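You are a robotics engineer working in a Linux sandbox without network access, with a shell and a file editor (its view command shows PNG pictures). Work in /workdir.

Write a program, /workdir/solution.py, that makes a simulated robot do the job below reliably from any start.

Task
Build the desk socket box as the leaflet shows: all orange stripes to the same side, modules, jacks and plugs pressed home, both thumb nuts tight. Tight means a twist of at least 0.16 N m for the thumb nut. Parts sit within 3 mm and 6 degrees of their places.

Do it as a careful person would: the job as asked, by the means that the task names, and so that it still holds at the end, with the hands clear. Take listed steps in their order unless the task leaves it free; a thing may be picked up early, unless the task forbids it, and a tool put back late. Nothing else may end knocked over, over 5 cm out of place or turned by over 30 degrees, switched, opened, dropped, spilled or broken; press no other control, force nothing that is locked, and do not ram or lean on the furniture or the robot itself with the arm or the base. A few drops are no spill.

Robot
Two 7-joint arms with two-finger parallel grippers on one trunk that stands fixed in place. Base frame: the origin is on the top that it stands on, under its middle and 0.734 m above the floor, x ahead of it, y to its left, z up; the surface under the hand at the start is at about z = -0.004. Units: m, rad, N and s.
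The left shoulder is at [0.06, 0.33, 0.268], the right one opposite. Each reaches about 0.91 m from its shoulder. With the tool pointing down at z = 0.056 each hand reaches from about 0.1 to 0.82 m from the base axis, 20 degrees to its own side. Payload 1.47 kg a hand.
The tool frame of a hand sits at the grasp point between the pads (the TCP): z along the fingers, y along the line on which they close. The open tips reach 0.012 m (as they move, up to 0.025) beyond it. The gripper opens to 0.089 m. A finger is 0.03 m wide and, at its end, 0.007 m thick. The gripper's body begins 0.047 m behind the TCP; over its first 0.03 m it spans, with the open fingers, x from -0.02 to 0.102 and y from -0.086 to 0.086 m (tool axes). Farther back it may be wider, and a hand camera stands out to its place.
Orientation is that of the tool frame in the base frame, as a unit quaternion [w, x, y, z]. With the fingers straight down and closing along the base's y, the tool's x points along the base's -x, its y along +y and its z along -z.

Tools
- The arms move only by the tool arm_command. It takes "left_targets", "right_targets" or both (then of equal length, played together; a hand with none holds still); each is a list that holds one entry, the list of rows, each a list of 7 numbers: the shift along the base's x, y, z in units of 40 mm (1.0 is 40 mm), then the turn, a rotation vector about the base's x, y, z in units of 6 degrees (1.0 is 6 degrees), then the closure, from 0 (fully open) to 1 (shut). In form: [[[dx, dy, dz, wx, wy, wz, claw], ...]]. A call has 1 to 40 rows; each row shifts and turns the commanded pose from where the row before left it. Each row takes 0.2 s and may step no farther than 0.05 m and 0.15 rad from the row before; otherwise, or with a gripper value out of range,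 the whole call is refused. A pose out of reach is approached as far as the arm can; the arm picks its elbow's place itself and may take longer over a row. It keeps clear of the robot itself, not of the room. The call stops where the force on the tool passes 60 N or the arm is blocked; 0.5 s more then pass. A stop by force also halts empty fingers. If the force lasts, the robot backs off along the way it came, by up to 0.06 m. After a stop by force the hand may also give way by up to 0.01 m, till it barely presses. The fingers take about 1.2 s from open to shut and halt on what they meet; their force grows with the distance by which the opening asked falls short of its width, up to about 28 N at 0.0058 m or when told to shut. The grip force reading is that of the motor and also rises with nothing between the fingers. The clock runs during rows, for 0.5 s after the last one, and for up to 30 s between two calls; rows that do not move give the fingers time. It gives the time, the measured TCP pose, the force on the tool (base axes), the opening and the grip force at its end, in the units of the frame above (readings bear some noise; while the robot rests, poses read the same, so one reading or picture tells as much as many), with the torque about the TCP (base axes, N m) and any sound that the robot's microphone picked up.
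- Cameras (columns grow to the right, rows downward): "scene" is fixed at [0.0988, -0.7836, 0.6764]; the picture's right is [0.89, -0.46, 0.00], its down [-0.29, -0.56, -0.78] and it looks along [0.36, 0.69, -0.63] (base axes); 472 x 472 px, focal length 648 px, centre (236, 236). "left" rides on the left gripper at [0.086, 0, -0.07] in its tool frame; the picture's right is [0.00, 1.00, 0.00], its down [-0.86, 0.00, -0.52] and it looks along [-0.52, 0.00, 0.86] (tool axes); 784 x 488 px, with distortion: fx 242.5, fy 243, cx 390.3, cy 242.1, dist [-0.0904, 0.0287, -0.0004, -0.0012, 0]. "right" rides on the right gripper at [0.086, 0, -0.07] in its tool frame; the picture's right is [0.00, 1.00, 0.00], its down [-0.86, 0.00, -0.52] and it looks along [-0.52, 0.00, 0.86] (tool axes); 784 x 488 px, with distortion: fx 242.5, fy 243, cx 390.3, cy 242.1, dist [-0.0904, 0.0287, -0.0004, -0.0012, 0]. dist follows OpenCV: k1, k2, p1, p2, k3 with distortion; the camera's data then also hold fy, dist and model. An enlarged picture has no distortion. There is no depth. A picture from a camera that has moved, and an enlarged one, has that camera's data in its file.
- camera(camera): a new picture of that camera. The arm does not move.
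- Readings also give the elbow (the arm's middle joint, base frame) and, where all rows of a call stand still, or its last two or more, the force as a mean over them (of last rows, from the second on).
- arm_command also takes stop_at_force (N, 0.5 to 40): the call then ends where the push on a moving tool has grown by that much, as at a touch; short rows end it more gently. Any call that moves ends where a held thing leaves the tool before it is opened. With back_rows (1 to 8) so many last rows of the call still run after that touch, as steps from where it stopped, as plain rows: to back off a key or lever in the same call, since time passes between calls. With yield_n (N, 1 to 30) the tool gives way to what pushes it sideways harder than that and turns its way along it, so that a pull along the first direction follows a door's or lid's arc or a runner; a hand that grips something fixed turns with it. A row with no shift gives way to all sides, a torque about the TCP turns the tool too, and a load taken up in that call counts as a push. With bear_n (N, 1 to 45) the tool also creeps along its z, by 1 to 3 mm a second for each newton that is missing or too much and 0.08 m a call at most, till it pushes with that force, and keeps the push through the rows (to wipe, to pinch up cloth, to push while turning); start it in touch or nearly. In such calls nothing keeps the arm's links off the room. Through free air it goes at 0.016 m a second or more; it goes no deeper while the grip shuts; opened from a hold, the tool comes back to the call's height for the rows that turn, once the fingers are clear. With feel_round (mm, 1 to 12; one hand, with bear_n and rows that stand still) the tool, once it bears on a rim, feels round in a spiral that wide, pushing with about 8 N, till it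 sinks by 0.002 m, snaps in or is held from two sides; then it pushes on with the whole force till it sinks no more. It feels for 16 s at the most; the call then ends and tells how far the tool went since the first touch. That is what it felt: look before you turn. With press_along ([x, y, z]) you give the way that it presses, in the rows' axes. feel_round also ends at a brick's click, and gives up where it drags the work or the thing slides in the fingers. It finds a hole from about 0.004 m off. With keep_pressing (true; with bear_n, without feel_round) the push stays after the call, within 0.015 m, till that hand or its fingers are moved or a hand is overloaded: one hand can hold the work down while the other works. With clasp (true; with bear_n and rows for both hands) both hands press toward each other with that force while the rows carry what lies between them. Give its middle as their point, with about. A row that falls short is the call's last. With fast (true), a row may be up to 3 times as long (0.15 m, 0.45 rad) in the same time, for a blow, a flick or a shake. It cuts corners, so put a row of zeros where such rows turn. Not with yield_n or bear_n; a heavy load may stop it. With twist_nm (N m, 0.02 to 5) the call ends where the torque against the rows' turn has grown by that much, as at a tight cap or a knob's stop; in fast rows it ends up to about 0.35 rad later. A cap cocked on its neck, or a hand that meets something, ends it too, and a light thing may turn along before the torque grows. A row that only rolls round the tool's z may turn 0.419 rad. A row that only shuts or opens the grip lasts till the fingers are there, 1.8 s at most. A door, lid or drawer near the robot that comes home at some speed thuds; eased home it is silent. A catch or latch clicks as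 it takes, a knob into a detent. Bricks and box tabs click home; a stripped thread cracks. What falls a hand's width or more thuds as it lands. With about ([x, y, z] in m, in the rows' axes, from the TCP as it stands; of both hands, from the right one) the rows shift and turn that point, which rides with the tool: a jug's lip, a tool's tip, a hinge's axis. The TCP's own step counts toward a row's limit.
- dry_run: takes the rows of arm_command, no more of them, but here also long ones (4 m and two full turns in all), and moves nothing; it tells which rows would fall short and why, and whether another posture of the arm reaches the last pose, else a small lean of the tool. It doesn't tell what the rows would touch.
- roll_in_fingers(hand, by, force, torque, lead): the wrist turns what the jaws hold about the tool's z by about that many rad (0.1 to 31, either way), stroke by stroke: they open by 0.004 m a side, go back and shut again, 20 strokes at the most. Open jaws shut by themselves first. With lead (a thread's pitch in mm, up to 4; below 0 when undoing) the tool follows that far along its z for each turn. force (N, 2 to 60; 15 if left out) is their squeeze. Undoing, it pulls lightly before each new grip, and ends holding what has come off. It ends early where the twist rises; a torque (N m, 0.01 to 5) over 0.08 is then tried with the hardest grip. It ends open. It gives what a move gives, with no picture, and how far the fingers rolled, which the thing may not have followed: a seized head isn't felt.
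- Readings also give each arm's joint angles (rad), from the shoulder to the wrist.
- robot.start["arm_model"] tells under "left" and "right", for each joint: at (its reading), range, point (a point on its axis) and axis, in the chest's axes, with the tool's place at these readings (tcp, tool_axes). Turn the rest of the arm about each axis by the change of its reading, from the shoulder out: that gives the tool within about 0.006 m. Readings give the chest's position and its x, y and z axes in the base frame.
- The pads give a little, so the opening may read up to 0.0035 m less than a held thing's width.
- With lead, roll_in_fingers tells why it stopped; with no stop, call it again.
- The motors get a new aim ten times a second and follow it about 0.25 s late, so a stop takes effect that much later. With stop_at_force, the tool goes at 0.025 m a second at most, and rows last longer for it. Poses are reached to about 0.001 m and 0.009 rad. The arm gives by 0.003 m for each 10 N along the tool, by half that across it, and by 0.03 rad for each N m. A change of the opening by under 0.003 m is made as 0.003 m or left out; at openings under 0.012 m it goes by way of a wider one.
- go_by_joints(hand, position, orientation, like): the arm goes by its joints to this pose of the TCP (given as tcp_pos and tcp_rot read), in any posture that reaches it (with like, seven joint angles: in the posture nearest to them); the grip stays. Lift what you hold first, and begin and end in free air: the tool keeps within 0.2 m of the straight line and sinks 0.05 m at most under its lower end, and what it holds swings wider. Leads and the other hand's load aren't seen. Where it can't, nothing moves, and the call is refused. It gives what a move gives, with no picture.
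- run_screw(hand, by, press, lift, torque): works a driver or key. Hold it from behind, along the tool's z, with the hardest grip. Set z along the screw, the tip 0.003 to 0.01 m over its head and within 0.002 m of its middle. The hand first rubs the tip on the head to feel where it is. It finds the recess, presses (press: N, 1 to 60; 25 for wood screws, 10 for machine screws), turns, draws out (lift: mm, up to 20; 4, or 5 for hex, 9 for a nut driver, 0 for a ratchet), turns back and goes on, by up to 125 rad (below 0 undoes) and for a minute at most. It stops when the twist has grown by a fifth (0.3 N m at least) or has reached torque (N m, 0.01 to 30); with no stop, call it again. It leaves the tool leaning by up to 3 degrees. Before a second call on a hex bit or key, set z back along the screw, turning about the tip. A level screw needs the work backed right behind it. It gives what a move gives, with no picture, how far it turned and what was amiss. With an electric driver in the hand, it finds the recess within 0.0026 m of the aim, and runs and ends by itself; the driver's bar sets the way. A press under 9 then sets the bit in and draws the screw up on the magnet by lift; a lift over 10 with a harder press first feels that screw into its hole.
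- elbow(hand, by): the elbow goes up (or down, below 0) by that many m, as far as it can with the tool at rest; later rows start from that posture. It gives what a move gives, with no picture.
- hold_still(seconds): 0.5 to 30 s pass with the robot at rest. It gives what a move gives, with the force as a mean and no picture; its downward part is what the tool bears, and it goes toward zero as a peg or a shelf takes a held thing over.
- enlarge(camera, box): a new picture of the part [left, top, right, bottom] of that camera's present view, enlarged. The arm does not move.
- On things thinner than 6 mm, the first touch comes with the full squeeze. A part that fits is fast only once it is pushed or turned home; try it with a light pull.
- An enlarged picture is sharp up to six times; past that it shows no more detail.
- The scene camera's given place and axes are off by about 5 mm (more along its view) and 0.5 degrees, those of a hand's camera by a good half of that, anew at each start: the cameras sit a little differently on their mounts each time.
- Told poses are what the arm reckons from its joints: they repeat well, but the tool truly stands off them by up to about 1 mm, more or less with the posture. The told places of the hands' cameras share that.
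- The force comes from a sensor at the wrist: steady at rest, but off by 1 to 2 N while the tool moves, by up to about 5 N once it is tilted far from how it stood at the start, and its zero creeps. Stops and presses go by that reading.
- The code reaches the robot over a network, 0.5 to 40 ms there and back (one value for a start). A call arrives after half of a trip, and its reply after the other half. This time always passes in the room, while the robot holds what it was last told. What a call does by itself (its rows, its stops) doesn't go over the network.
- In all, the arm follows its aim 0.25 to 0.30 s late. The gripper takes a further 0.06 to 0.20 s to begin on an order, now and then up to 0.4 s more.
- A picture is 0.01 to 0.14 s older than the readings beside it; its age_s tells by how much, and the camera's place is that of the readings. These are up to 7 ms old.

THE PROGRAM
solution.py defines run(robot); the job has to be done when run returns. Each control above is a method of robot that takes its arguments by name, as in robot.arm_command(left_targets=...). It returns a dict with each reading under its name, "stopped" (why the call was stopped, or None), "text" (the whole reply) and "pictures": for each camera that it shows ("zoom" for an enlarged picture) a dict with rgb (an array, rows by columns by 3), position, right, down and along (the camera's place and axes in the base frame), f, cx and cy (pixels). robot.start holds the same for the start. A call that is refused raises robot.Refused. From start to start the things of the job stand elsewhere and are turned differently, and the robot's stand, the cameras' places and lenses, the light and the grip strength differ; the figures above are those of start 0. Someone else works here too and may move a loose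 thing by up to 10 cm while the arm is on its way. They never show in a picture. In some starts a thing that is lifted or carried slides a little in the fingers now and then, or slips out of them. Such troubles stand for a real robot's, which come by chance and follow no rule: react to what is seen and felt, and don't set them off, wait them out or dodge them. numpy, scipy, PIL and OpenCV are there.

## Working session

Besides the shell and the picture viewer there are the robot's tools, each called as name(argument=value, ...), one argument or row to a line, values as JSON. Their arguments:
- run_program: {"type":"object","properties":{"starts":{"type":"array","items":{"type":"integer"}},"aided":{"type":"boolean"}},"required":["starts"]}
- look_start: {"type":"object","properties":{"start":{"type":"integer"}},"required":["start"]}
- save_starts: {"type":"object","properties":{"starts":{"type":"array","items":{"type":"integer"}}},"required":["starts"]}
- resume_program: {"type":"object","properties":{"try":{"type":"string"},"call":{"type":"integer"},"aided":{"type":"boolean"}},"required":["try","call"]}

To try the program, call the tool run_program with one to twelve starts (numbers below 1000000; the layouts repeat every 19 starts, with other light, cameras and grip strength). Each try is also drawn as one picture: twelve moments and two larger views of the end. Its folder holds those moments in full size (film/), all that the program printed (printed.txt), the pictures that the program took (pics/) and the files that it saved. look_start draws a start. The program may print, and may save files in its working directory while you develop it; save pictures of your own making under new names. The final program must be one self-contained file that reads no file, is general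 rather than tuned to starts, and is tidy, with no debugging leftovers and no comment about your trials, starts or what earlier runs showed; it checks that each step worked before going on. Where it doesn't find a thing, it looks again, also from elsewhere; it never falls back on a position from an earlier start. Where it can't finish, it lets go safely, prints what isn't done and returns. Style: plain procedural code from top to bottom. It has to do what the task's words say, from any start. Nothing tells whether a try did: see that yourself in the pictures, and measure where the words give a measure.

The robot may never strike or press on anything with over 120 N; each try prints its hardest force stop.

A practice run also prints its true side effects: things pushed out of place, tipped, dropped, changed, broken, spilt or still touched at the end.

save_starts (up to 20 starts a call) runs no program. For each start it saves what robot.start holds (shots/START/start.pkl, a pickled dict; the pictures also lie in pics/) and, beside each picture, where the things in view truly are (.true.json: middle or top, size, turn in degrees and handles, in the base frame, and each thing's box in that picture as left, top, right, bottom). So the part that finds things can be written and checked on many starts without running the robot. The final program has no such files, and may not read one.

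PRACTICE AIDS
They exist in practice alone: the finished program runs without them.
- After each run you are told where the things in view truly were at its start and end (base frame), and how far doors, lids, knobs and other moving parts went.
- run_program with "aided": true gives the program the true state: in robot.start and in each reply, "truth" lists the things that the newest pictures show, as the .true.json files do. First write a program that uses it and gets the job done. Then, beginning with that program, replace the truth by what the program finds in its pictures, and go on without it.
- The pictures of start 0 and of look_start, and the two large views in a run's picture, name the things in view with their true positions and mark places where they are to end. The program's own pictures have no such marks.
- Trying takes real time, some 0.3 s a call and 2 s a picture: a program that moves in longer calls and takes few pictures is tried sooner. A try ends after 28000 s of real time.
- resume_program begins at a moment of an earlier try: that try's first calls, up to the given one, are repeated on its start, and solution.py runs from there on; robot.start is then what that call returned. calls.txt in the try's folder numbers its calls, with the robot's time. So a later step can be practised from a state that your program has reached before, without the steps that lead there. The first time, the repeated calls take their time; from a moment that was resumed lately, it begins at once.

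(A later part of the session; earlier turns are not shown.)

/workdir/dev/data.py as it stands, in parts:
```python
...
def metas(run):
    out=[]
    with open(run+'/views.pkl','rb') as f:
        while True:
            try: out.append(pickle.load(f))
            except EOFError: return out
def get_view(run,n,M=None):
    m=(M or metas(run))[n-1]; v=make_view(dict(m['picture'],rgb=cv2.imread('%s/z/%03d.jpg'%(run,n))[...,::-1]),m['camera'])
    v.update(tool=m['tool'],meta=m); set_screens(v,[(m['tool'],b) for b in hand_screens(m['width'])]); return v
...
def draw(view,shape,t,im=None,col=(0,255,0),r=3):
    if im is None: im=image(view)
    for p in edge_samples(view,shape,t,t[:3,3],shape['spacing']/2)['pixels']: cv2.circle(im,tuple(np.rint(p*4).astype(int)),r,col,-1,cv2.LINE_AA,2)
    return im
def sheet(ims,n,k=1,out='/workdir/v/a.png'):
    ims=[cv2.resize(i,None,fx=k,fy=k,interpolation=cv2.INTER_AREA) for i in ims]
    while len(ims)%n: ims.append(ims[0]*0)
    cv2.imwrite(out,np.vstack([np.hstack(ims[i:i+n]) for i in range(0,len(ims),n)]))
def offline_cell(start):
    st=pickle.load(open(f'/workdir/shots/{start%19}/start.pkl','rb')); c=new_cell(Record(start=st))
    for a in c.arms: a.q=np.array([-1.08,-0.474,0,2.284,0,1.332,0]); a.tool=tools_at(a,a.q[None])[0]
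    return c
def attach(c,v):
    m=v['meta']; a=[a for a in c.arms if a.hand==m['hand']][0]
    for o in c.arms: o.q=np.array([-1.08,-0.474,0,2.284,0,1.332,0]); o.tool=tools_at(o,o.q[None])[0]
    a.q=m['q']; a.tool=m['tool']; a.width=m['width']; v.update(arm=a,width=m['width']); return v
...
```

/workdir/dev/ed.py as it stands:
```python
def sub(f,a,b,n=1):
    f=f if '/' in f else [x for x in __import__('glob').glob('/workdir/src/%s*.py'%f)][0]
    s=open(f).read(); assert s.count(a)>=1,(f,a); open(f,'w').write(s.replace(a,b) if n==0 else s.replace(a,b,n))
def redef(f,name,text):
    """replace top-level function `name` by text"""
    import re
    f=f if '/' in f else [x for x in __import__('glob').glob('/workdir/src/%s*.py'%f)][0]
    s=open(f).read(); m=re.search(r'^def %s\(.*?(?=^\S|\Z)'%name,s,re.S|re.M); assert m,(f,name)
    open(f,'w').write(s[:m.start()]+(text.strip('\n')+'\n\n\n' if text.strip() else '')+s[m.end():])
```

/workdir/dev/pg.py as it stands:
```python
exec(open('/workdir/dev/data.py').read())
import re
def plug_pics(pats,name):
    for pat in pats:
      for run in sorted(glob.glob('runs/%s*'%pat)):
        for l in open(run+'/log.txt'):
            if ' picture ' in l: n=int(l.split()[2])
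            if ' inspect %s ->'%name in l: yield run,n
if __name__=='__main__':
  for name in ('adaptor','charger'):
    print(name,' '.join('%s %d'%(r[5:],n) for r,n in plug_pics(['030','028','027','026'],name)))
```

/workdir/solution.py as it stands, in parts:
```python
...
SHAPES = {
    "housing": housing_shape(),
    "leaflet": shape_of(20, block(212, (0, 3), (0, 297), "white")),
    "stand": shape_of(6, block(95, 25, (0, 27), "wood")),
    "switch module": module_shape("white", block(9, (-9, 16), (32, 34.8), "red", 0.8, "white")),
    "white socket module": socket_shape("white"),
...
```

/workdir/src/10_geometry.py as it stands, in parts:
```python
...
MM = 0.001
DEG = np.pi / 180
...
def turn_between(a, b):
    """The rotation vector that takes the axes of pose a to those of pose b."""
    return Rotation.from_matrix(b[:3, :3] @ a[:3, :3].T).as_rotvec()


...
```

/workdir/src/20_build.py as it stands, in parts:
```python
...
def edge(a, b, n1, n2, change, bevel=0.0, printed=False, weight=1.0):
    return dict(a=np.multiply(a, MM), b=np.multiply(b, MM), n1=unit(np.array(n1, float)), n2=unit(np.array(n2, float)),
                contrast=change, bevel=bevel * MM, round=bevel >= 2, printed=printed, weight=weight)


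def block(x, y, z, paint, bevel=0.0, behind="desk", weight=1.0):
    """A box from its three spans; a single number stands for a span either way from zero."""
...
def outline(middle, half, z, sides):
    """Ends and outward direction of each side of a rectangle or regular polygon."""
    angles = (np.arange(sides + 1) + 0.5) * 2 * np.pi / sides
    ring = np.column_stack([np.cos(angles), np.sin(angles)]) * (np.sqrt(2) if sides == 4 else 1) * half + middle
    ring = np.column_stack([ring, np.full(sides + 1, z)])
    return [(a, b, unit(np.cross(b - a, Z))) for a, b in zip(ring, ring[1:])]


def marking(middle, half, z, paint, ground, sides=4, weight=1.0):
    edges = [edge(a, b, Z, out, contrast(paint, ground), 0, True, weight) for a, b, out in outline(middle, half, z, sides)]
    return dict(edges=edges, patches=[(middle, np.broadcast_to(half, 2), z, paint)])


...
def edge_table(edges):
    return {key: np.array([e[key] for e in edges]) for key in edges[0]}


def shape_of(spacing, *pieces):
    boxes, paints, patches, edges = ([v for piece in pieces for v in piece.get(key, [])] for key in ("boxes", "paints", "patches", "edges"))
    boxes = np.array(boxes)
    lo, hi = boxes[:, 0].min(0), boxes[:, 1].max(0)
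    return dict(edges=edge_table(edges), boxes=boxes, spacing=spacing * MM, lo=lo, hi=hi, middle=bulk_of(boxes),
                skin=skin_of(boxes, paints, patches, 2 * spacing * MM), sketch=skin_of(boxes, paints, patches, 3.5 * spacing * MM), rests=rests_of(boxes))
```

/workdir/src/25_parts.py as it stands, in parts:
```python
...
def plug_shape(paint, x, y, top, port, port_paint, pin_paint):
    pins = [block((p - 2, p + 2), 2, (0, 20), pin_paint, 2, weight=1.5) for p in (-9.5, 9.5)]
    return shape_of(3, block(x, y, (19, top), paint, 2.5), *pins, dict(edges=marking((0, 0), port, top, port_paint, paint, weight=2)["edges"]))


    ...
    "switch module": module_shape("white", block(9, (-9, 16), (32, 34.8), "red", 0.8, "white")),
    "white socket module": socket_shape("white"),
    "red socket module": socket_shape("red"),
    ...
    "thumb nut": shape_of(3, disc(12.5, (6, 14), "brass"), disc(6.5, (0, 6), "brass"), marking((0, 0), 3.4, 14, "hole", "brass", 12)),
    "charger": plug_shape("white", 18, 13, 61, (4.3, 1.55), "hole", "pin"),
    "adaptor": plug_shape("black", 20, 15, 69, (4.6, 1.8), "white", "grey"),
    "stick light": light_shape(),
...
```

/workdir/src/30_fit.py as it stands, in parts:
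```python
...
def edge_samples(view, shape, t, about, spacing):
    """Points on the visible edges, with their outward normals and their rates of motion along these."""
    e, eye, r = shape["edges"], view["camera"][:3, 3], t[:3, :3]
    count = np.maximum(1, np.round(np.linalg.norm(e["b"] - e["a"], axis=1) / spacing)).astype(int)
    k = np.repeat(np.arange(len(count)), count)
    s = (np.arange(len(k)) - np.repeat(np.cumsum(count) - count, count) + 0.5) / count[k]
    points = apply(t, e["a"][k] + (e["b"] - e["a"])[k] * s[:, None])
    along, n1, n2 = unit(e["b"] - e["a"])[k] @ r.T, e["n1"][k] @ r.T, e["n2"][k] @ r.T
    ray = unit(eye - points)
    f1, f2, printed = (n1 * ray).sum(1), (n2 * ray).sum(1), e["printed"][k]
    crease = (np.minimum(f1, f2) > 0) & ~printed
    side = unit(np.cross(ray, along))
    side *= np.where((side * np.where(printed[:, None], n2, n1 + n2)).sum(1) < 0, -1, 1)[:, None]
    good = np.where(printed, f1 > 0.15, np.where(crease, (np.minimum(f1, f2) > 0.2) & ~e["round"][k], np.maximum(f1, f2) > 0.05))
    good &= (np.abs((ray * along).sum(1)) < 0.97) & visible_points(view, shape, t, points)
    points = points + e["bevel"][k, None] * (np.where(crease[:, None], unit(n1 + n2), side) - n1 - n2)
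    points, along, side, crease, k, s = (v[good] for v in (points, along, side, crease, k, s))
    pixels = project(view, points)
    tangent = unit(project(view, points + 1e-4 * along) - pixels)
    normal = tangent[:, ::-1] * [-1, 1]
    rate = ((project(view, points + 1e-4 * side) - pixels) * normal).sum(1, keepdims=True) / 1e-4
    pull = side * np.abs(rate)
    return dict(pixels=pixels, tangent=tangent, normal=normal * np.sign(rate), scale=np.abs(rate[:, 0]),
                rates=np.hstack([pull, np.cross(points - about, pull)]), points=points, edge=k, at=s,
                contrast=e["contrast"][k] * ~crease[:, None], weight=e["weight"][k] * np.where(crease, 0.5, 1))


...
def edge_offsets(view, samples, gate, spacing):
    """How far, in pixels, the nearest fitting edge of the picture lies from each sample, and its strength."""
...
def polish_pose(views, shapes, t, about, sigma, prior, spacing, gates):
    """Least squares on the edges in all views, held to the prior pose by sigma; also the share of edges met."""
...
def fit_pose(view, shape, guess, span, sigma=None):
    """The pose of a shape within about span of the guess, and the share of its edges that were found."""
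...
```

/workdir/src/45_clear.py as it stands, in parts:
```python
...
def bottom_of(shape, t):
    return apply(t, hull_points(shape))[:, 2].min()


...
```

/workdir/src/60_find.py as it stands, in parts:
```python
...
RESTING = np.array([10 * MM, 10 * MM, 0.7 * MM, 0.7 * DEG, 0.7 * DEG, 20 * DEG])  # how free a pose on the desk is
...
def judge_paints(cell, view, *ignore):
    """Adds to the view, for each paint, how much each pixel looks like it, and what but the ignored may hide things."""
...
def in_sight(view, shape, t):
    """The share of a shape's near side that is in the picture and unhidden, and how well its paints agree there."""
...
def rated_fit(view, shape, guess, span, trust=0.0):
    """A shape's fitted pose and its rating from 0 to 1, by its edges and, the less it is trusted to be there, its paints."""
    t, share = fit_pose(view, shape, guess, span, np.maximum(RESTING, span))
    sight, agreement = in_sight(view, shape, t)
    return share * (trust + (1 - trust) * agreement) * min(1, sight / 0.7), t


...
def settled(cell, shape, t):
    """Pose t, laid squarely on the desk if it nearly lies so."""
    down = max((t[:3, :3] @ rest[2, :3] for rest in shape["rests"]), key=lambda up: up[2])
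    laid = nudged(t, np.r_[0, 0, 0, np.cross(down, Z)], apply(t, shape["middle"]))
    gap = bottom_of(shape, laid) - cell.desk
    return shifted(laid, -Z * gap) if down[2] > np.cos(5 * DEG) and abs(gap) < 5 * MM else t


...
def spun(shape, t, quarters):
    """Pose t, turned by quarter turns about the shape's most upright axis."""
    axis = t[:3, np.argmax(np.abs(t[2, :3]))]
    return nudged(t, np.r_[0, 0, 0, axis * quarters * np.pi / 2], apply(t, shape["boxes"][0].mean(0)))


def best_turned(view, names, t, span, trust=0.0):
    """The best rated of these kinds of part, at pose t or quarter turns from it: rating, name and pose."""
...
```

View /workdir/v/a.png

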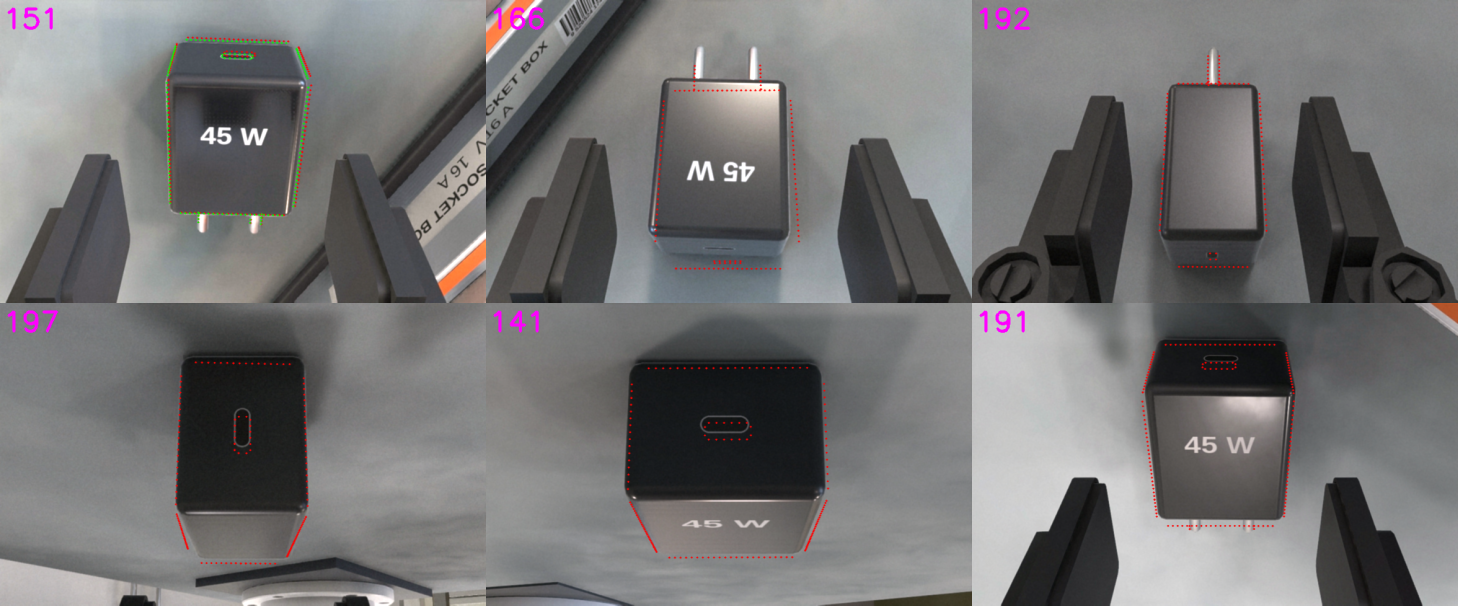

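```bash
cd /workdir; cat > dev/pg2.py <<'E'
exec(open('/workdir/dev/pg.py').read().split("if __name__")[0])
def cases(name):
    C=[]; MS={}
    for run,n in plug_pics(['030','028'],name):
        M=MS.get(run) or metas(run); MS[run]=M; m=M[n-1]; c=offline_cell(0); c.desk=m['desk']
        for t,(_,p) in zip(c.things,m['things']): t.pose=p
        part=[p for p in c.parts if p.name==name][0]; v=attach(c,get_view(run,n,M)); judge_paints(c,v,part)
        C.append((run[-2:],n,c,v,settled(c,part.shape,part.pose)))
    return C
def flips(shape,t): return [spun(shape,t,k) for k in (0,2)]
if __name__=='__main__':
  for name,base in (('adaptor',["black", 20, 15, 69, (4.6, 1.8), "white", "pin"]),('charger',["white", 18, 13, 61, (4.3, 1.55), "hole", "pin"])):
    C=cases(name); sh=plug_shape(*base); rows={}
    for r,n,c,v,t in C:
        R=[fit_pose(v,sh,g,(5*MM,5*MM,0,0,0,6*DEG),(.01,.01,1e-5,1e-5,1e-5,.3)) for g in flips(sh,t)]
        t,s=max(R,key=lambda x:x[1]); print(r,n,'%.2f/%.2f'%(R[0][1],R[1][1]),end='; ')
        S=edge_samples(v,sh,t,t[:3,3],sh['spacing']); off,st=edge_offsets(v,S,1.2*MM,sh['spacing']); off=off/S['scale']/MM
        e=sh['edges']
        for k in np.unique(S['edge']):
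            g=(S['edge']==k)&(st>.25)
            if g.sum()<2: continue
            n12=e['n1'][k]+e['n2'][k]; up=(t[:3,:3]@n12)[2]
            key=('body' if k<12 else 'port' if e['printed'][k] else 'pin',''.join(a for a,x in zip('xy',n12[:2]) if abs(x)>.5)+{1:'T',-1:'P',0:''}[int(round(n12[2]))],'hi' if up>.5 else 'lo' if up<-.5 else 'vert')
            rows.setdefault(key,[]).append(np.median(off[g]))
    print()
    for k,o in sorted(rows.items()): print(name,k,len(o),'%.2f +-%.2f'%(np.median(o),np.std(o)))
E
python3 dev/pg2.py
```

```text
30 151 0.42/0.36; 30 166 0.39/0.56; 32 170 0.59/0.50; 32 172 0.41/0.44; 32 174 0.50/0.44; 32 181 0.42/0.44; 32 183 0.55/0.47; 32 188 0.65/0.53; 33 187 0.60/0.44; 33 192 0.44/0.41; 33 197 0.46/0.44; 35 141 0.60/0.40; 38 191 0.55/0.53; 38 196 0.47/0.46; 38 198 0.58/0.52; 21 175 0.59/0.41; 21 177 0.41/0.52; 21 179 0.63/0.49; 21 197 0.38/0.47; 21 202 0.36/0.54; 21 204 0.80/0.81; 21 206 0.37/0.51; 21 208 0.80/0.81; 21 210 0.34/0.55; 21 212 0.81/0.80; 21 214 0.34/0.49; 
adaptor ('body', 'xP', 'hi') 3 -0.01 +-0.81
adaptor ('body', 'xP', 'vert') 16 -0.37 +-0.53
adaptor ('body', 'xT', 'lo') 2 0.46 +-0.66
adaptor ('body', 'xT', 'vert') 24 -0.38 +-0.47
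adaptor ('body', 'xy', 'hi') 52 -0.11 +-0.38
adaptor ('body', 'yP', 'hi') 14 -0.04 +-0.19
adaptor ('body', 'yP', 'lo') 9 0.00 +-0.13
adaptor ('body', 'yT', 'hi') 10 -0.01 +-0.39
adaptor ('body', 'yT', 'lo') 13 0.00 +-0.16
adaptor ('body', 'yT', 'vert') 2 -0.02 +-0.02
adaptor ('pin', 'xy', 'hi') 31 -0.18 +-0.33
adaptor ('pin', 'xy', 'lo') 8 -0.19 +-0.18
adaptor ('port', 'yT', 'hi') 12 0.05 +-0.33
adaptor ('port', 'yT', 'lo') 13 -0.15 +-0.29
adaptor ('port', 'yT', 'vert') 2 0.14 +-0.26
30 137 0.81/0.71; 30 142 0.75/0.78; 32 160 0.75/0.67; 32 165 0.84/0.73; 33 175 0.45/0.61; 33 177 0.68/0.50; 33 182 0.67/0.46; 35 131 0.82/0.59; 35 136 0.61/0.47; 38 181 0.53/0.41; 38 186 0.68/0.41; 21 164 0.92/0.62; 21 166 0.61/0.72; 21 171 0.77/0.97; 21 173 0.86/0.65; 21 191 0.84/0.70; 
charger ('body', 'xP', 'vert') 8 -0.01 +-0.32
charger ('body', 'xT', 'vert') 16 -0.18 +-0.21
charger ('body', 'xy', 'hi') 32 -0.05 +-0.26
charger ('body', 'yP', 'hi') 10 -0.07 +-0.06
charger ('body', 'yP', 'lo') 5 -0.04 +-0.12
charger ('body', 'yT', 'hi') 6 -0.02 +-0.09
charger ('body', 'yT', 'lo') 10 -0.45 +-0.16
charger ('pin', 'xy', 'hi') 15 -0.04 +-0.27
charger ('pin', 'xy', 'lo') 7 -0.01 +-0.17
charger ('port', 'yT', 'hi') 10 -0.03 +-0.14
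charger ('port', 'yT', 'lo') 10 -0.08 +-0.13
```

```bash
cd /workdir; python3 - <<'E'
exec(open('/workdir/dev/ed.py').read())
redef('25','plug_shape','''
def pin_shape(x):
    sides = block((x - 1.9, x + 1.9), 1.9, (-1, 22), "pin", 2, weight=2.5)["edges"]
    tip = [edge(a, b, -Z, out, np.zeros(3), weight=4) for a, b, out in outline((x, 0), 0.7, 0, 4)]
    return dict(block((x - 2, x + 2), 2, (0, 20), "pin"), edges=sides + tip)


def plug_shape(paint, x, y, top, port, port_paint):
    port_edges = marking((0, 0), port, top, port_paint, paint, weight=2.5)["edges"]
    return shape_of(3, block(x, y, (19, top), paint, 2.8), pin_shape(-9.5), pin_shape(9.5), dict(edges=port_edges))
''')
sub('25','"hole", "pin"),','"hole"),'); sub('25','"white", "grey"),','"white"),')
sub('30','np.maximum(f1, f2) > 0.05))','np.maximum(f1, f2) > 0))')
E
cat > dev/pg3.py <<'E'
exec(open('/workdir/dev/pg2.py').read().split("if __name__=='__main__':\n  for name,base")[0])
for name in sys.argv[1:]:
    C=cases(name); sh=SHAPES[name]; ims=[]
    for r,n,c,v,t in C:
        R=[rated_fit(v,sh,g,(5*MM,5*MM,0,0,0,6*DEG),.5) for g in flips(sh,t)]
        s,t=max(R,key=lambda x:x[0]); print(r,n,'%.2f/%.2f'%(R[0][0],R[1][0]),end='; ')
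        im=draw(v,sh,t,r=12); cv2.putText(im,'%s:%d'%(r,n),(5,55),0,2,(255,0,255),5); ims.append(im)
    sheet(ims[:24],6,.3)
E
python3 dev/pg3.py charger adaptor
```

```text
30 137 0.75/0.46; 30 142 0.62/0.57; 32 160 0.75/0.58; 32 165 0.81/0.39; 33 175 0.58/0.70; 33 177 0.79/0.62; 33 182 0.77/0.37; 35 131 0.80/0.48; 35 136 0.87/0.40; 38 181 0.49/0.35; 38 186 0.76/0.20; 21 164 0.80/0.41; 21 166 0.44/0.81; 21 171 0.53/0.70; 21 173 0.73/0.38; 21 191 0.79/0.50; 30 151 0.48/0.33; 30 166 0.59/0.36; 32 170 0.78/0.39; 32 172 0.30/0.44; 32 174 0.56/0.37; 32 181 0.38/0.54; 32 183 0.63/0.40; 32 188 0.66/0.37; 33 187 0.59/0.38; 33 192 0.37/0.28; 33 197 0.50/0.28; 35 141 0.65/0.42; 38 191 0.78/0.39; 38 196 0.61/0.41; 38 198 0.79/0.45; 21 175 0.64/0.43; 21 177 0.66/0.77; 21 179 0.63/0.44; 21 197 0.48/0.81; 21 202 0.34/0.74; 21 204 0.78/0.53; 21 206 0.35/0.65; 21 208 0.78/0.48; 21 210 0.32/0.76; 21 212 0.79/0.49; 21 214 0.30/0.60; 
```

View /workdir/v/a.png

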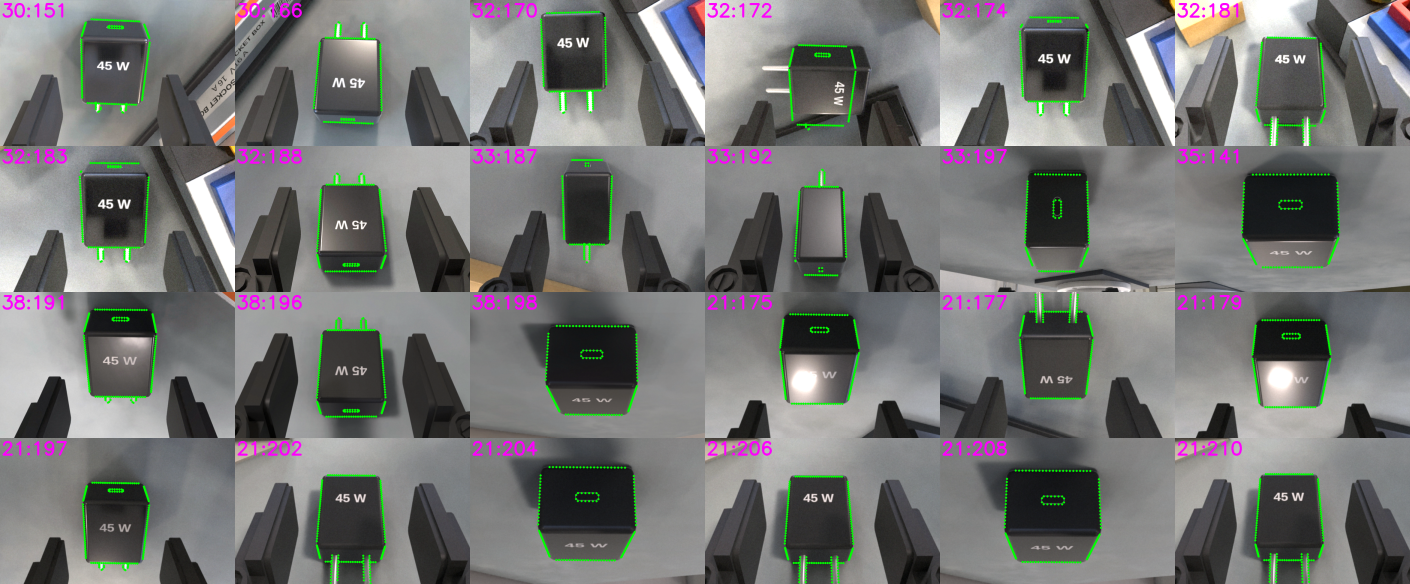

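```bash
cd /workdir; python3 dev/ins.py 030 'adaptor|charger'; python3 dev/ins.py 028_start21 'adaptor|charger'; cat > /tmp/t.py <<'E'
exec(open('/workdir/dev/pg2.py').read().split("if __name__=='__main__':\n  for name,base")[0])
sh=SHAPES['adaptor']; ims=[]
for r,n,c,v,t in cases('adaptor'):
    if (r,n) in (('33',192),('30',151),('33',197),('32',181)):
        if n==181: t=spun(sh,t,2)
        for sig in ((.01,.01,.0007,.01,.01,.3),(.01,.01,.01,.1,.1,.3)):
            t2,s=fit_pose(v,sh,t,(4*MM,4*MM,sig[2]/3,0,0,6*DEG),sig); print(r,n,s,in_sight(v,sh,t2),(bottom_of(sh,t2)-c.desk)/MM,turn_between(t,t2)/DEG)
        ims.append(draw(v,sh,t2,r=5))
sheet(ims,2,.9)
E
python3 /tmp/t.py
```

```text
charger 75 70 75 81 [33:175  0.75 0.59 0.59 180] 79 77 80 87 [38:181  0.67 0.21 0.69 15] 76
adaptor 75 [30:166  0.41 0.41 0.59 2] 81 [32:172  0.45 0.29 0.30 180] 60 60 62 66 58 [33:192  0.44 0.45 0.38 1] 79 64 72 77 83
charger 80 [21:166  0.83 0.44 0.44 180] [21:171  0.69 0.53 0.53 180] 73 78
adaptor 63 [21:177  0.77 0.64 0.66 180] 63 [21:197  0.81 0.48 0.50 179] 72 79 68 78 73 79 84
30 151 0.4957082357397614 (np.float64(1.0), np.float64(0.886059944576044)) -0.5137917493073227 [-0.076  0.393 -0.149]
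30 151 0.7142857142857143 (np.float64(1.0), np.float64(0.9746435695409076)) -3.1909847996560248 [1.159 0.274 0.196]
32 181 0.5759889254561582 (np.float64(1.0), np.float64(0.9585745727716807)) 0.230841054910883 [-0.34   0.202  0.522]
32 181 0.6608684973630298 (np.float64(1.0), np.float64(0.9797941269875393)) -4.264719144389147 [-1.697 -1.124 -0.122]
33 192 0.5772410490744522 (np.float64(1.0), np.float64(0.32984932947801876)) -1.448490639719302 [-0.25  -0.921 -0.637]
33 192 0.6745836707972479 (np.float64(1.0), np.float64(0.3470600285437579)) 2.2750330646969292 [-0.685 -1.372 -0.244]
33 197 0.6001551748355964 (np.float64(1.0), np.float64(0.668249111518772)) -1.0159408014082696 [0.235 0.196 1.131]
33 197 0.9334490237929579 (np.float64(1.0), np.float64(0.6869930870213395)) -2.161854547844292 [0.381 0.139 2.432]
```

View /workdir/v/a.png

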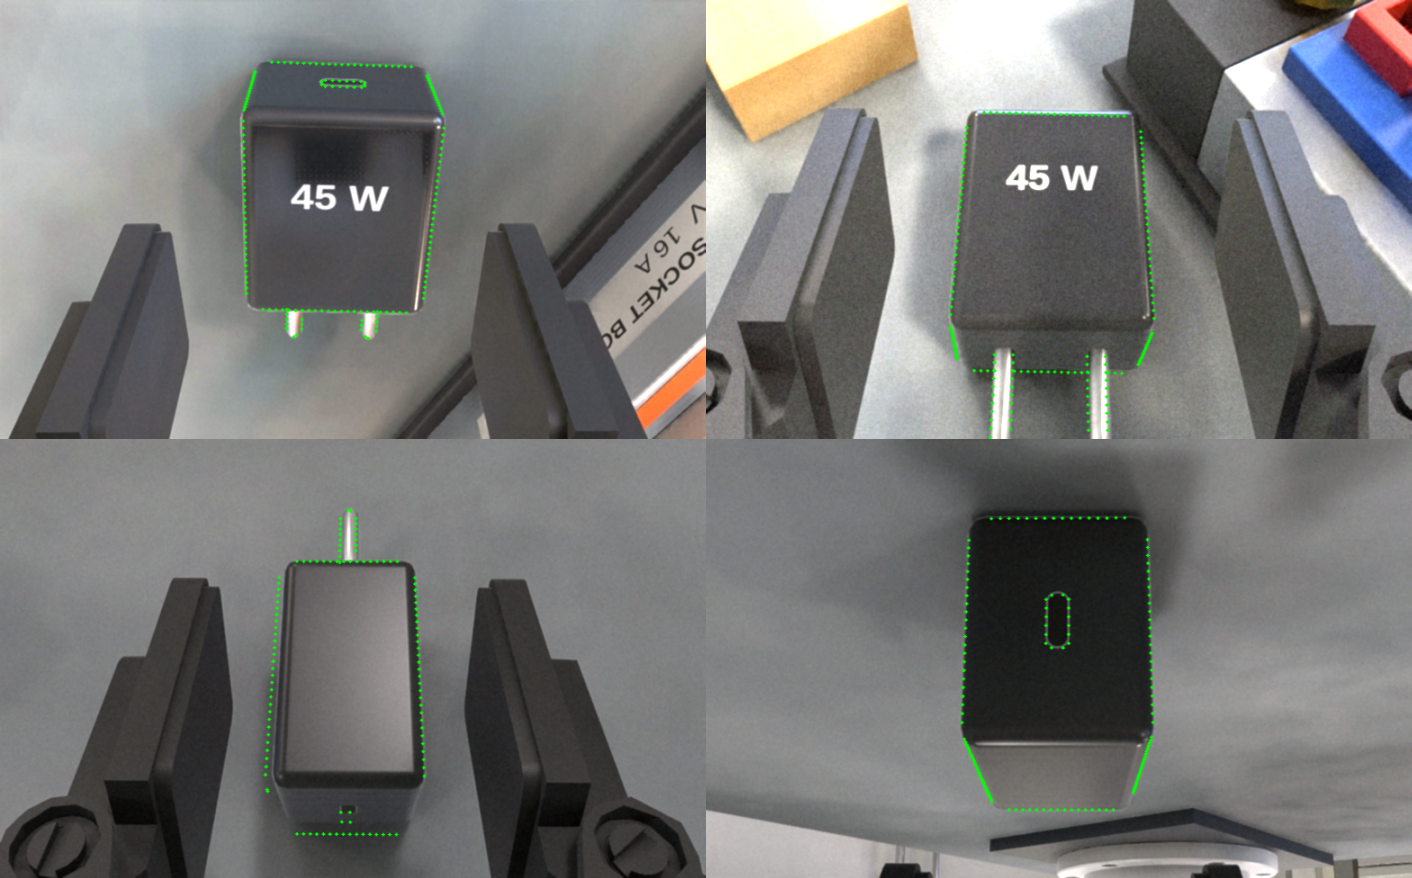

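```bash
cd /workdir; cat > /tmp/t.py <<'E'
exec(open('/workdir/dev/pg2.py').read().split("if __name__=='__main__':\n  for name,base")[0])
def mk(sh,paint,x,y,top,pp,P):
    E=block(x-P['sx'],y-P['sy'],(19+P['s0'],top-P['s1']),paint,P['bev'])['edges']
    for p in (-9.5,9.5):
        r=P['r']; E+=[dict(e,round=True) for e in block((p-r,p+r),r,(-1,22),'pin',r,weight=2.5)['edges']]+[edge(a,b,-Z,o,np.zeros(3),weight=4) for a,b,o in outline((p,0),.7,P['tip'],4)]
    E+=marking((0,0),(P['px'],P['py']),top,pp,paint,weight=2.5)['edges']
    return dict(sh,edges=edge_table(E))
for name,base,port in (('adaptor',["black", 20, 15, 69,"white"],(4.6,1.8)),('charger',["white", 18, 13, 61,"hole"],(4.3,1.55))):
    sh=SHAPES[name]; C=[(v,settled(c,sh,best_turned(v,[name],t,(5*MM,5*MM,0,0,0,6*DEG),.5)[2])) for r,n,c,v,t in cases(name)[:21]]
    P=dict(sx=0,sy=0,s0=0,s1=0,bev=2.8,r=1.9,tip=0,px=port[0],py=port[1])
    def score(P):
        s=mk(sh,*base,P); return np.mean([polish_pose([v],[s],t,s['middle'],RESTING,t,s['spacing'],np.array([1,.7,.5,.35])*MM)[1] for v,t in C])
    best=score(P); print(name,best)
    for it in range(3):
        for k in P:
            for d in (.2,-.2) if k!='bev' else (.5,-.5):
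                while True:
                    Q=dict(P); Q[k]=round(Q[k]+d,2); s=score(Q)
                    if s>best+.002 and Q['bev']>=2: best,P=s,Q
                    else: break
        print(best,P)
E
python3 /tmp/t.py
```

```text
adaptor 0.7361347248061094
0.79841765780445 {'sx': 0, 'sy': 0.4, 's0': 0, 's1': 0, 'bev': 2.8, 'r': 1.9, 'tip': 0.2, 'px': 4.8, 'py': 2.0}
0.8443509399810795 {'sx': 0.2, 'sy': 0.4, 's0': 0, 's1': 0.6, 'bev': 2.8, 'r': 1.9, 'tip': 0.0, 'px': 4.8, 'py': 2.0}
0.8443509399810795 {'sx': 0.2, 'sy': 0.4, 's0': 0, 's1': 0.6, 'bev': 2.8, 'r': 1.9, 'tip': 0.0, 'px': 4.8, 'py': 2.0}
charger 0.8874786656211493
0.9006964426298119 {'sx': 0, 'sy': 0, 's0': -0.2, 's1': 0.2, 'bev': 3.3, 'r': 1.9, 'tip': 0.2, 'px': 4.3, 'py': 1.55}
0.9006964426298119 {'sx': 0, 'sy': 0, 's0': -0.2, 's1': 0.2, 'bev': 3.3, 'r': 1.9, 'tip': 0.2, 'px': 4.3, 'py': 1.55}
0.9006964426298119 {'sx': 0, 'sy': 0, 's0': -0.2, 's1': 0.2, 'bev': 3.3, 'r': 1.9, 'tip': 0.2, 'px': 4.3, 'py': 1.55}
```

```bash
cd /workdir; python3 - <<'E'
exec(open('/workdir/dev/ed.py').read())
redef('25','plug_shape','''
def plug_shape(paint, x, y, top, sheen, port, port_paint):
    """A plug; its sheen makes it look smaller by that much."""
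    edges = block(x - 0.6 * sheen, y - sheen, (19, top - 1.4 * sheen), paint, 2.9)["edges"] + marking((0, 0), port, top, port_paint, paint, weight=2.5)["edges"]
    return shape_of(3, dict(block(x, y, (19, top), paint), edges=edges), pin_shape(-9.5), pin_shape(9.5))
''')
sub('25','18, 13, 61, (4.3','18, 13, 61, 0.1, (4.3'); sub('25','20, 15, 69, (4.6, 1.8)','20, 15, 69, 0.4, (4.8, 2)')
E
python3 dev/ins.py 030 'adaptor|charger'; python3 dev/ins.py 028_start21 'adaptor|charger'; python3 dev/ld.py 030 adaptor; python3 dev/ld.py 030 charger;  python3 dev/ins.py 030 . | cut -c1-400
```

```text
charger 68 61 79 81 [33:175  0.70 0.58 0.58 180] 82 77 84 86 [38:181  0.49 0.49 0.65 2] 74
adaptor 82 [30:166  0.53 0.52 0.41 2] 81 [32:172  0.40 0.30 0.32 180] 57 65 65 83 79 [33:192  0.52 0.51 0.49 1] 83 77 88 86 91
charger 79 [21:166  0.80 0.42 0.42 180] [21:171  0.67 0.52 0.52 180] 73 85
adaptor 76 [21:177  0.85 0.60 0.64 180] 75 [21:197  0.91 0.49 0.52 179] 85 90 87 90 85 90 85
adaptor 8 *30:167:18/68(2.7,-0.5,0) 81/75(0.1,-0.2,-0) 83/83(0.9,-0.2,0) 91/94(-0.4,0.6,0) *33:198:54/89(1.1,-0.5,3) *35:142:64/94(1.5,-2.0,1) 83/86(0.6,-0.6,-0) *38:199:52/84(1.2,-2.9,-1)
charger 10 76/89(-0.9,-0.5,0) 57/70(-4.1,6.8,1) 74/83(1.1,0.1,1) 88/90(0.6,-0.2,-0) 71/83(0.6,-0.8,-1) 86/87(0.1,0.0,1) 88/86(0.2,-0.8,0) 93/99(0.1,-0.8,-0) *38:182:23/68(-9.6,3.0,0) 90/98(0.5,-0.9,1)
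module 91 93 91 87 91 100 92 94 95 86 93 88 95 92 86 98 80 85 91 97 87 92 96 78 91 95 77 85 95 91 88 97 82 92 98 93 91 96 98
jack 100 94 81 99 91 83 99 86 65 90 90 89 63 100 91 59 90 72 83 [30:85  0.54 0.54 0.59 2] 95 81 76 100 91 85 91 80 81 94 91 95 93 100 91 88 86 74 98 83 72 90 82 86 86 85 90 83 83 82 94 92 79 100 92 94 98 89 77 96 83 100 90
cap 95 77 87 85 [30:100 at it seemed 0.02 0.02 0.03 1] 87 100 84 [33:31  1.00 0.77 0.77 180] 98 93 79 86 83 96 98 92 86
nut 96 100 96 98 92 98 99 98 96 92 97 99 98 99 99
charger 68 61 79 81 [33:175  0.70 0.58 0.58 180] 82 77 84 86 [38:181  0.49 0.49 0.65 2] 74
adaptor 82 [30:166  0.53 0.52 0.41 2] 81 [32:172  0.40 0.30 0.32 180] 57 65 65 83 79 [33:192  0.52 0.51 0.49 1] 83 77 88 86 91
light 69 69 [33:219 where it was []] [33:228 where it was []] [33:237 where it was []] [33:246 at it seemed 0.26 0.20 0.24 2] 68 69
```

View /workdir/v/a.png

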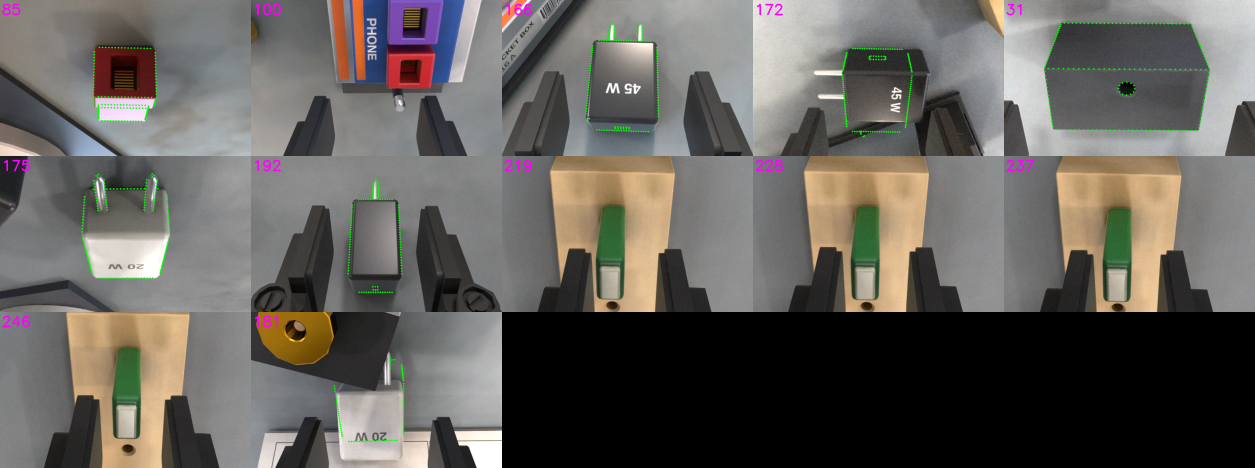

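```bash
cd /workdir; dev/T 030_start33 1790 2010 170 | grep -v "travel\|picture" | cut -c1-170 | head -70
```

```text
1795.7 search ['stick light'] [0.439 -0.585 0.009] {p211}
1801.5 SETBACK can't find the stick light {p212}
1802.9 ===== stick light
1802.9 search ['stick light'] [0.41 -0.555 0.009]
1804.9 search ['stick light'] [0.38 0.105 0.009] {p213}
1808.7 search ['stick light'] [0.262 0.465 0.009] {p214}
1816.4 search ['stick light'] [0.143 0.135 0.009] {p215}
1820.4 search ['stick light'] [0.439 -0.525 0.009] {p216}
1829.0 plan stick light 0.48 direct 0.48 here 0.17 there 0.16 {p217}
1833.2 inspect stick light -> stick light 0.14 [0.93 3.11 0.14] [-0.13 0.45 85.33] {p218,219}
1833.2 SETBACK the stick light isn't what it seemed
1836.4 ===== stick light
1836.4 search ['stick light'] [0.41 -0.525 0.009]
1837.8 search ['stick light'] [0.38 0.105 0.009] {p220}
1842.3 search ['stick light'] [0.321 -0.225 0.009] {p221}
1846.1 search ['stick light'] [0.38 0.405 0.009] {p222}
1852.6 search ['stick light'] [0.41 -0.585 0.009] {p223}
1856.8 search ['stick light'] [0.143 0.495 0.009] {p224}
1861.2 SETBACK can't find the stick light {p225}
1862.5 ===== stick light
1862.5 search ['stick light'] [0.41 -0.525 0.009]
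1867.2 plan stick light 0.48 direct 0.48 here 0.17 there 0.16 {p226}
1872.3 inspect stick light -> stick light 0.14 [-0.61 3.6 0.01] [-0.21 0.19 -93.87] {p227,228}
1872.3 SETBACK the stick light isn't what it seemed
1875.5 ===== stick light
1875.5 search ['stick light'] [0.41 -0.525 0.009]
1877.7 search ['stick light'] [0.38 0.105 0.009] {p229}
1882.3 search ['stick light'] [0.291 -0.225 0.009] {p230}
1885.5 search ['stick light'] [0.41 0.435 0.009] {p231}
1891.2 search ['stick light'] [0.41 -0.585 0.009] {p232}
1896.7 search ['stick light'] [0.143 0.465 0.009] {p233}
1901.8 SETBACK can't find the stick light {p234}
1903.2 ===== stick light
1903.2 search ['stick light'] [0.41 -0.525 0.009]
1908.1 plan stick light 0.48 direct 0.48 here 0.17 there 0.16 {p235}
1913.2 inspect stick light -> stick light 0.18 [3.37 4.08 0.02] [0.00 0.23 -0.89] {p236,237}
1913.2 SETBACK the stick light isn't what it seemed
1916.4 ===== stick light
1916.4 search ['stick light'] [0.41 -0.525 0.009]
1917.9 search ['stick light'] [0.38 0.105 0.009] {p238}
1923.0 search ['stick light'] [0.321 -0.225 0.009] {p239}
1926.2 search ['stick light'] [0.41 0.435 0.009] {p240}
1934.2 search ['stick light'] [0.41 -0.615 0.009] {p241}
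1938.8 search ['stick light'] [0.114 -0.105 0.009] {p242}
1944.8 SETBACK can't find the stick light {p243}
1946.3 ===== stick light
1946.3 search ['stick light'] [0.41 -0.525 0.009]
1950.8 plan stick light 0.48 direct 0.48 here 0.17 there 0.16 {p244}
1954.5 inspect stick light -> stick light 0.32 [-0.22 1.09 -1.22] [1.09 -0.28 0.81] {p245,246}
1959.4 gripped stick light 10.0 of 10.0 off [0.75 -0.64 2.19] [-0.48 -0.10 -0.37] [-1.5 0.2 3.9] 28.0
1960.7 load stick light 0.12 [-0. -0.01 -0.01] [0.12 0.01 -0.00] or 0.58 [-0.68 0.16 -3.45] 14.07 {p247}
1960.7 SLID
1964.5 load stick light 0.52 [0.03 0.07 -0.00] [0.02 0.02 -0.00] or 0.60 [-1.59 0.02 2.18] 3.43 {p248}
1964.5 seat seen 0.92 [-0.6 0.69 -0.45] -0.07 {p249}
1966.7 lined up [0.10 0.59 13.29] [-0.02 -0.08 -0.03] lean 13.55
1969.3 inserted [-0.37 0.66 3.00] [-2.5 -1. 5.8]
1970.8 >> stopped in row 3 TOUCH
1970.8 pushed [-0.34 0.49 2.99] [-1. -0.3 1.1]
1972.6 >> stopped in row 5 TOUCH
1972.6 pushed [-0.49 0.73 2.99] [0.2 0.2 -0.5]
1974.5 >> stopped in row 6 TOUCH
1974.5 pushed [-0.32 0.77 2.98] [-0.8 -0.2 1.1]
1976.5 load stick light 0.54 [0.02 0.01 -0.01] [0.14 0.06 -0.01] or 0.54 [0.63 -0.04 -0.98] 4.57 {p250}
1976.5 seat seen 0.92 [0.03 -0.17 -0.53] -0.00 {p251}
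1978.6 lined up [-0.29 -0.44 13.71] [0.27 -0.19 -0.12] lean 13.89
1981.2 inserted [-0.31 -0.04 2.97] [-3.8 -1.4 8.7]
1982.3 pushed [-0.25 0.03 2.96] [-8.9 -3.4 20.]
1984.2 >> stopped in row 5 TOUCH
1984.2 pushed [-0.22 0.61 2.86] [-1.1 -0.7 3.2]
1986.1 >> stopped in row 6 TOUCH
```

```bash
cd /workdir; grep -c "SETBACK.*slipped" runs/0{2,3}*/log.txt | grep -v ":0" | tr '\n' ' '; for r in runs/028_* runs/030_*; do grep -B3 "SETBACK.*slipped" $r/log.txt | cut -c1-200 | sed "s/^/${r: -2} /"; done | head -60
```

```text
runs/028_start24/log.txt:1 24  179.9   picture 26 left
24  179.9 load red socket module 0.9678 [-0.195  0.042 -0.221] [-0.129  0.023  0.027] or 0.9735 [-0.214  0.046 -0.223] 0.0107
24  183.2   >> heard: thud | stopped (left hand): the held thing left the tool; the commanded pose is now the measured one
24  183.2 SETBACK the red socket module slipped out of the fingers
```

```bash
cd /workdir; dev/B 030 | cut -c1-900; dev/B 028 | cut -c1-500
```

```text
start26: 327 found no clear way for right arm; 450 found no clear way for left arm; 554 felt:green jack; 592 right arm didn't arrive: None; 671 felt:purple jack; 723 right arm didn't arrive: None; 730 red jack needs another grasp; 797 felt:red jack; 1142 nut isn't on its stud; 1184 can't find thumb nut x9; 1502 END cpu 239
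start30: 362 SLID:yellow jack x2; 439 felt:yellow jack; 470 SLID:green jack; 513 felt:green jack; 536 SLID:purple jack; 586 found no clear way for left arm; 608 SLID:red jack x2; 708 end cap isn't what it seemed; 1236 SLID:charger; 1271 adaptor isn't where it was; 1290 adaptor needs another grasp; 1303 adaptor isn't where it was; 1317 SLID:stick light; 1388 can't find adaptor; 1413 SLID:adaptor; 1449 END cpu 137
start32: 463 found no clear way for right arm; 481 SLID:yellow jack; 488 something lies where yellow jack was to be put down; 527 SLID:yellow jack; 726 SLID:purple jack; 953 found no clear way for left arm x2; 1219 SLID:thumb nut; 1577 adaptor needs another grasp x3; 1618 SLID:stick light; 1659 adaptor needs another grasp; 1674 SLID:adaptor x2; 1723 felt:adaptor; 1751 END cpu 183
start33: 151 SLID:; 167 end cap isn't where it was; 172 end cap needs another grasp; 614 something lies where yellow jack was to be put down; 807 SLID:purple jack; 914 SLID:red jack x2; 991 felt:red jack; 1538 charger needs another grasp; 1586 SLID:charger; 1638 SLID:adaptor; 1660 adaptor isn't what it seemed; 1672 adaptor isn't where it was; 1692 SLID:adaptor; 1711 felt:adaptor; 1742 stick light isn't where it was x2; 1801 can't find stick light; 1833 stick light isn't what it seemed; 1861 can't find stick light; 1872 stick light isn't what it seemed; 1901 can't find stick light; 1913 stick light isn't what it seemed; 1944 can't find stick light; 1960 SLID:stick light; 1999 stick light didn't go in; 2021 END cpu 209
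start35: 101 SLID:switch; 515 SLID:green jack; 554 fingers missed purple jack; 602 SLID:purple jack; 663 SLID:red jack; 672 right arm didn't arrive: None x6; 1310 SLID:charger; 1390 SLID:adaptor; 1439 SLID:stick light; 1472 END cpu 108
start38: 126 charger isn't where it was; 246 SLID:white socket; 373 found no clear way for right arm; 393 SLID:data x2; 515 SLID:yellow jack; 599 a pose is out of right arm's reach; 611 SLID:green jack x2; 687 felt:green jack; 738 SLID:purple jack; 816 felt:purple jack; 848 SLID:red jack; 894 felt:red jack; 955 SLID:end cap; 956 end cap sits badly in fingers; 1009 SLID:end cap x2; 1049 end cap didn't go in; 1058 SLID:end cap x3; 1636 SLID:charger x2; 1711 SLID:adaptor; 1738 right arm didn't arrive: None; 1815 SLID:stick light; 1832 stick light isn't home; 1870 can't find stick light x9; 2119 END cpu 201
start19: 157 SLID:switch; 286 SLID:red socket; 336 SLID:charging; 408 right arm didn't arrive: None x19; 497 END cpu 85
start21: 293 charging isn't where it was; 582 right arm didn't arrive: None; 606 SLID:yellow jack x2; 775 SLID:purple jack; 784 felt:purple jack; 856 SLID:red jack; 929 SLID:end cap; 1461 charger needs another grasp x2; 1502 charger isn't what it seemed; 1511 adaptor needs another grasp x2; 1533 adaptor isn't what it seemed; 1623 charger isn't where it was; 1643 SLID:charger; 1709 adaptor needs another grasp x7; 1775 END cpu 172
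start22: 198 switch isn't home; 265 can't find switch x2; 331 found no way to carry white socket x3; 340 found no clear way for right arm x3; 558 can't find switch x3; 650 found no way to carry white socket x3; 778 can't find switch x3; 885 found no way to carry white socket x3; 949 can't find switch; 960 END cpu 188
start23: 123 found no way to carry switch x3; 133 found no way to carry white socket x3; 156 SLID:red socket; 172 right arm didn't arrive: None x2; 268 found no way to carry data x3; 372 found no way to carry switch x3; 380 found no way to carry white socket x3; 388 found no way to carry data x3; 395 found no way to carry switch x3; 403 found no way to carry white socket x3; 411 found no way to carry data x3; 419 found no way to carry switch; 426 END cpu 96
start24: 183 heard: thud ; 183 red socket slipped out of fingers; 193 red socket isn't where it was; 269 SLID:charging; 411 SLID:phone; 420 found no way to press phone x10; 439 END cpu 49
start25: 186 felt:switch; 383 SLID:charging; 476 felt:phone; 513 SLID:yellow jack; 590 felt:yellow jack; 633 green jack isn't what it seemed; 679 can't find green jack; 713 SLID:green jack; 750 felt:green jack; 855 red jack isn't what it seemed; 891 can't find red jack; 905 red jack isn't what it seemed x2; 980 can't find red jack x4; 1127 SLID:red jack; 1159 right arm didn't arrive: None; 1163 found no clear way for right arm; 1165 Traceback:red jack; 1172 END cpu 195
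```

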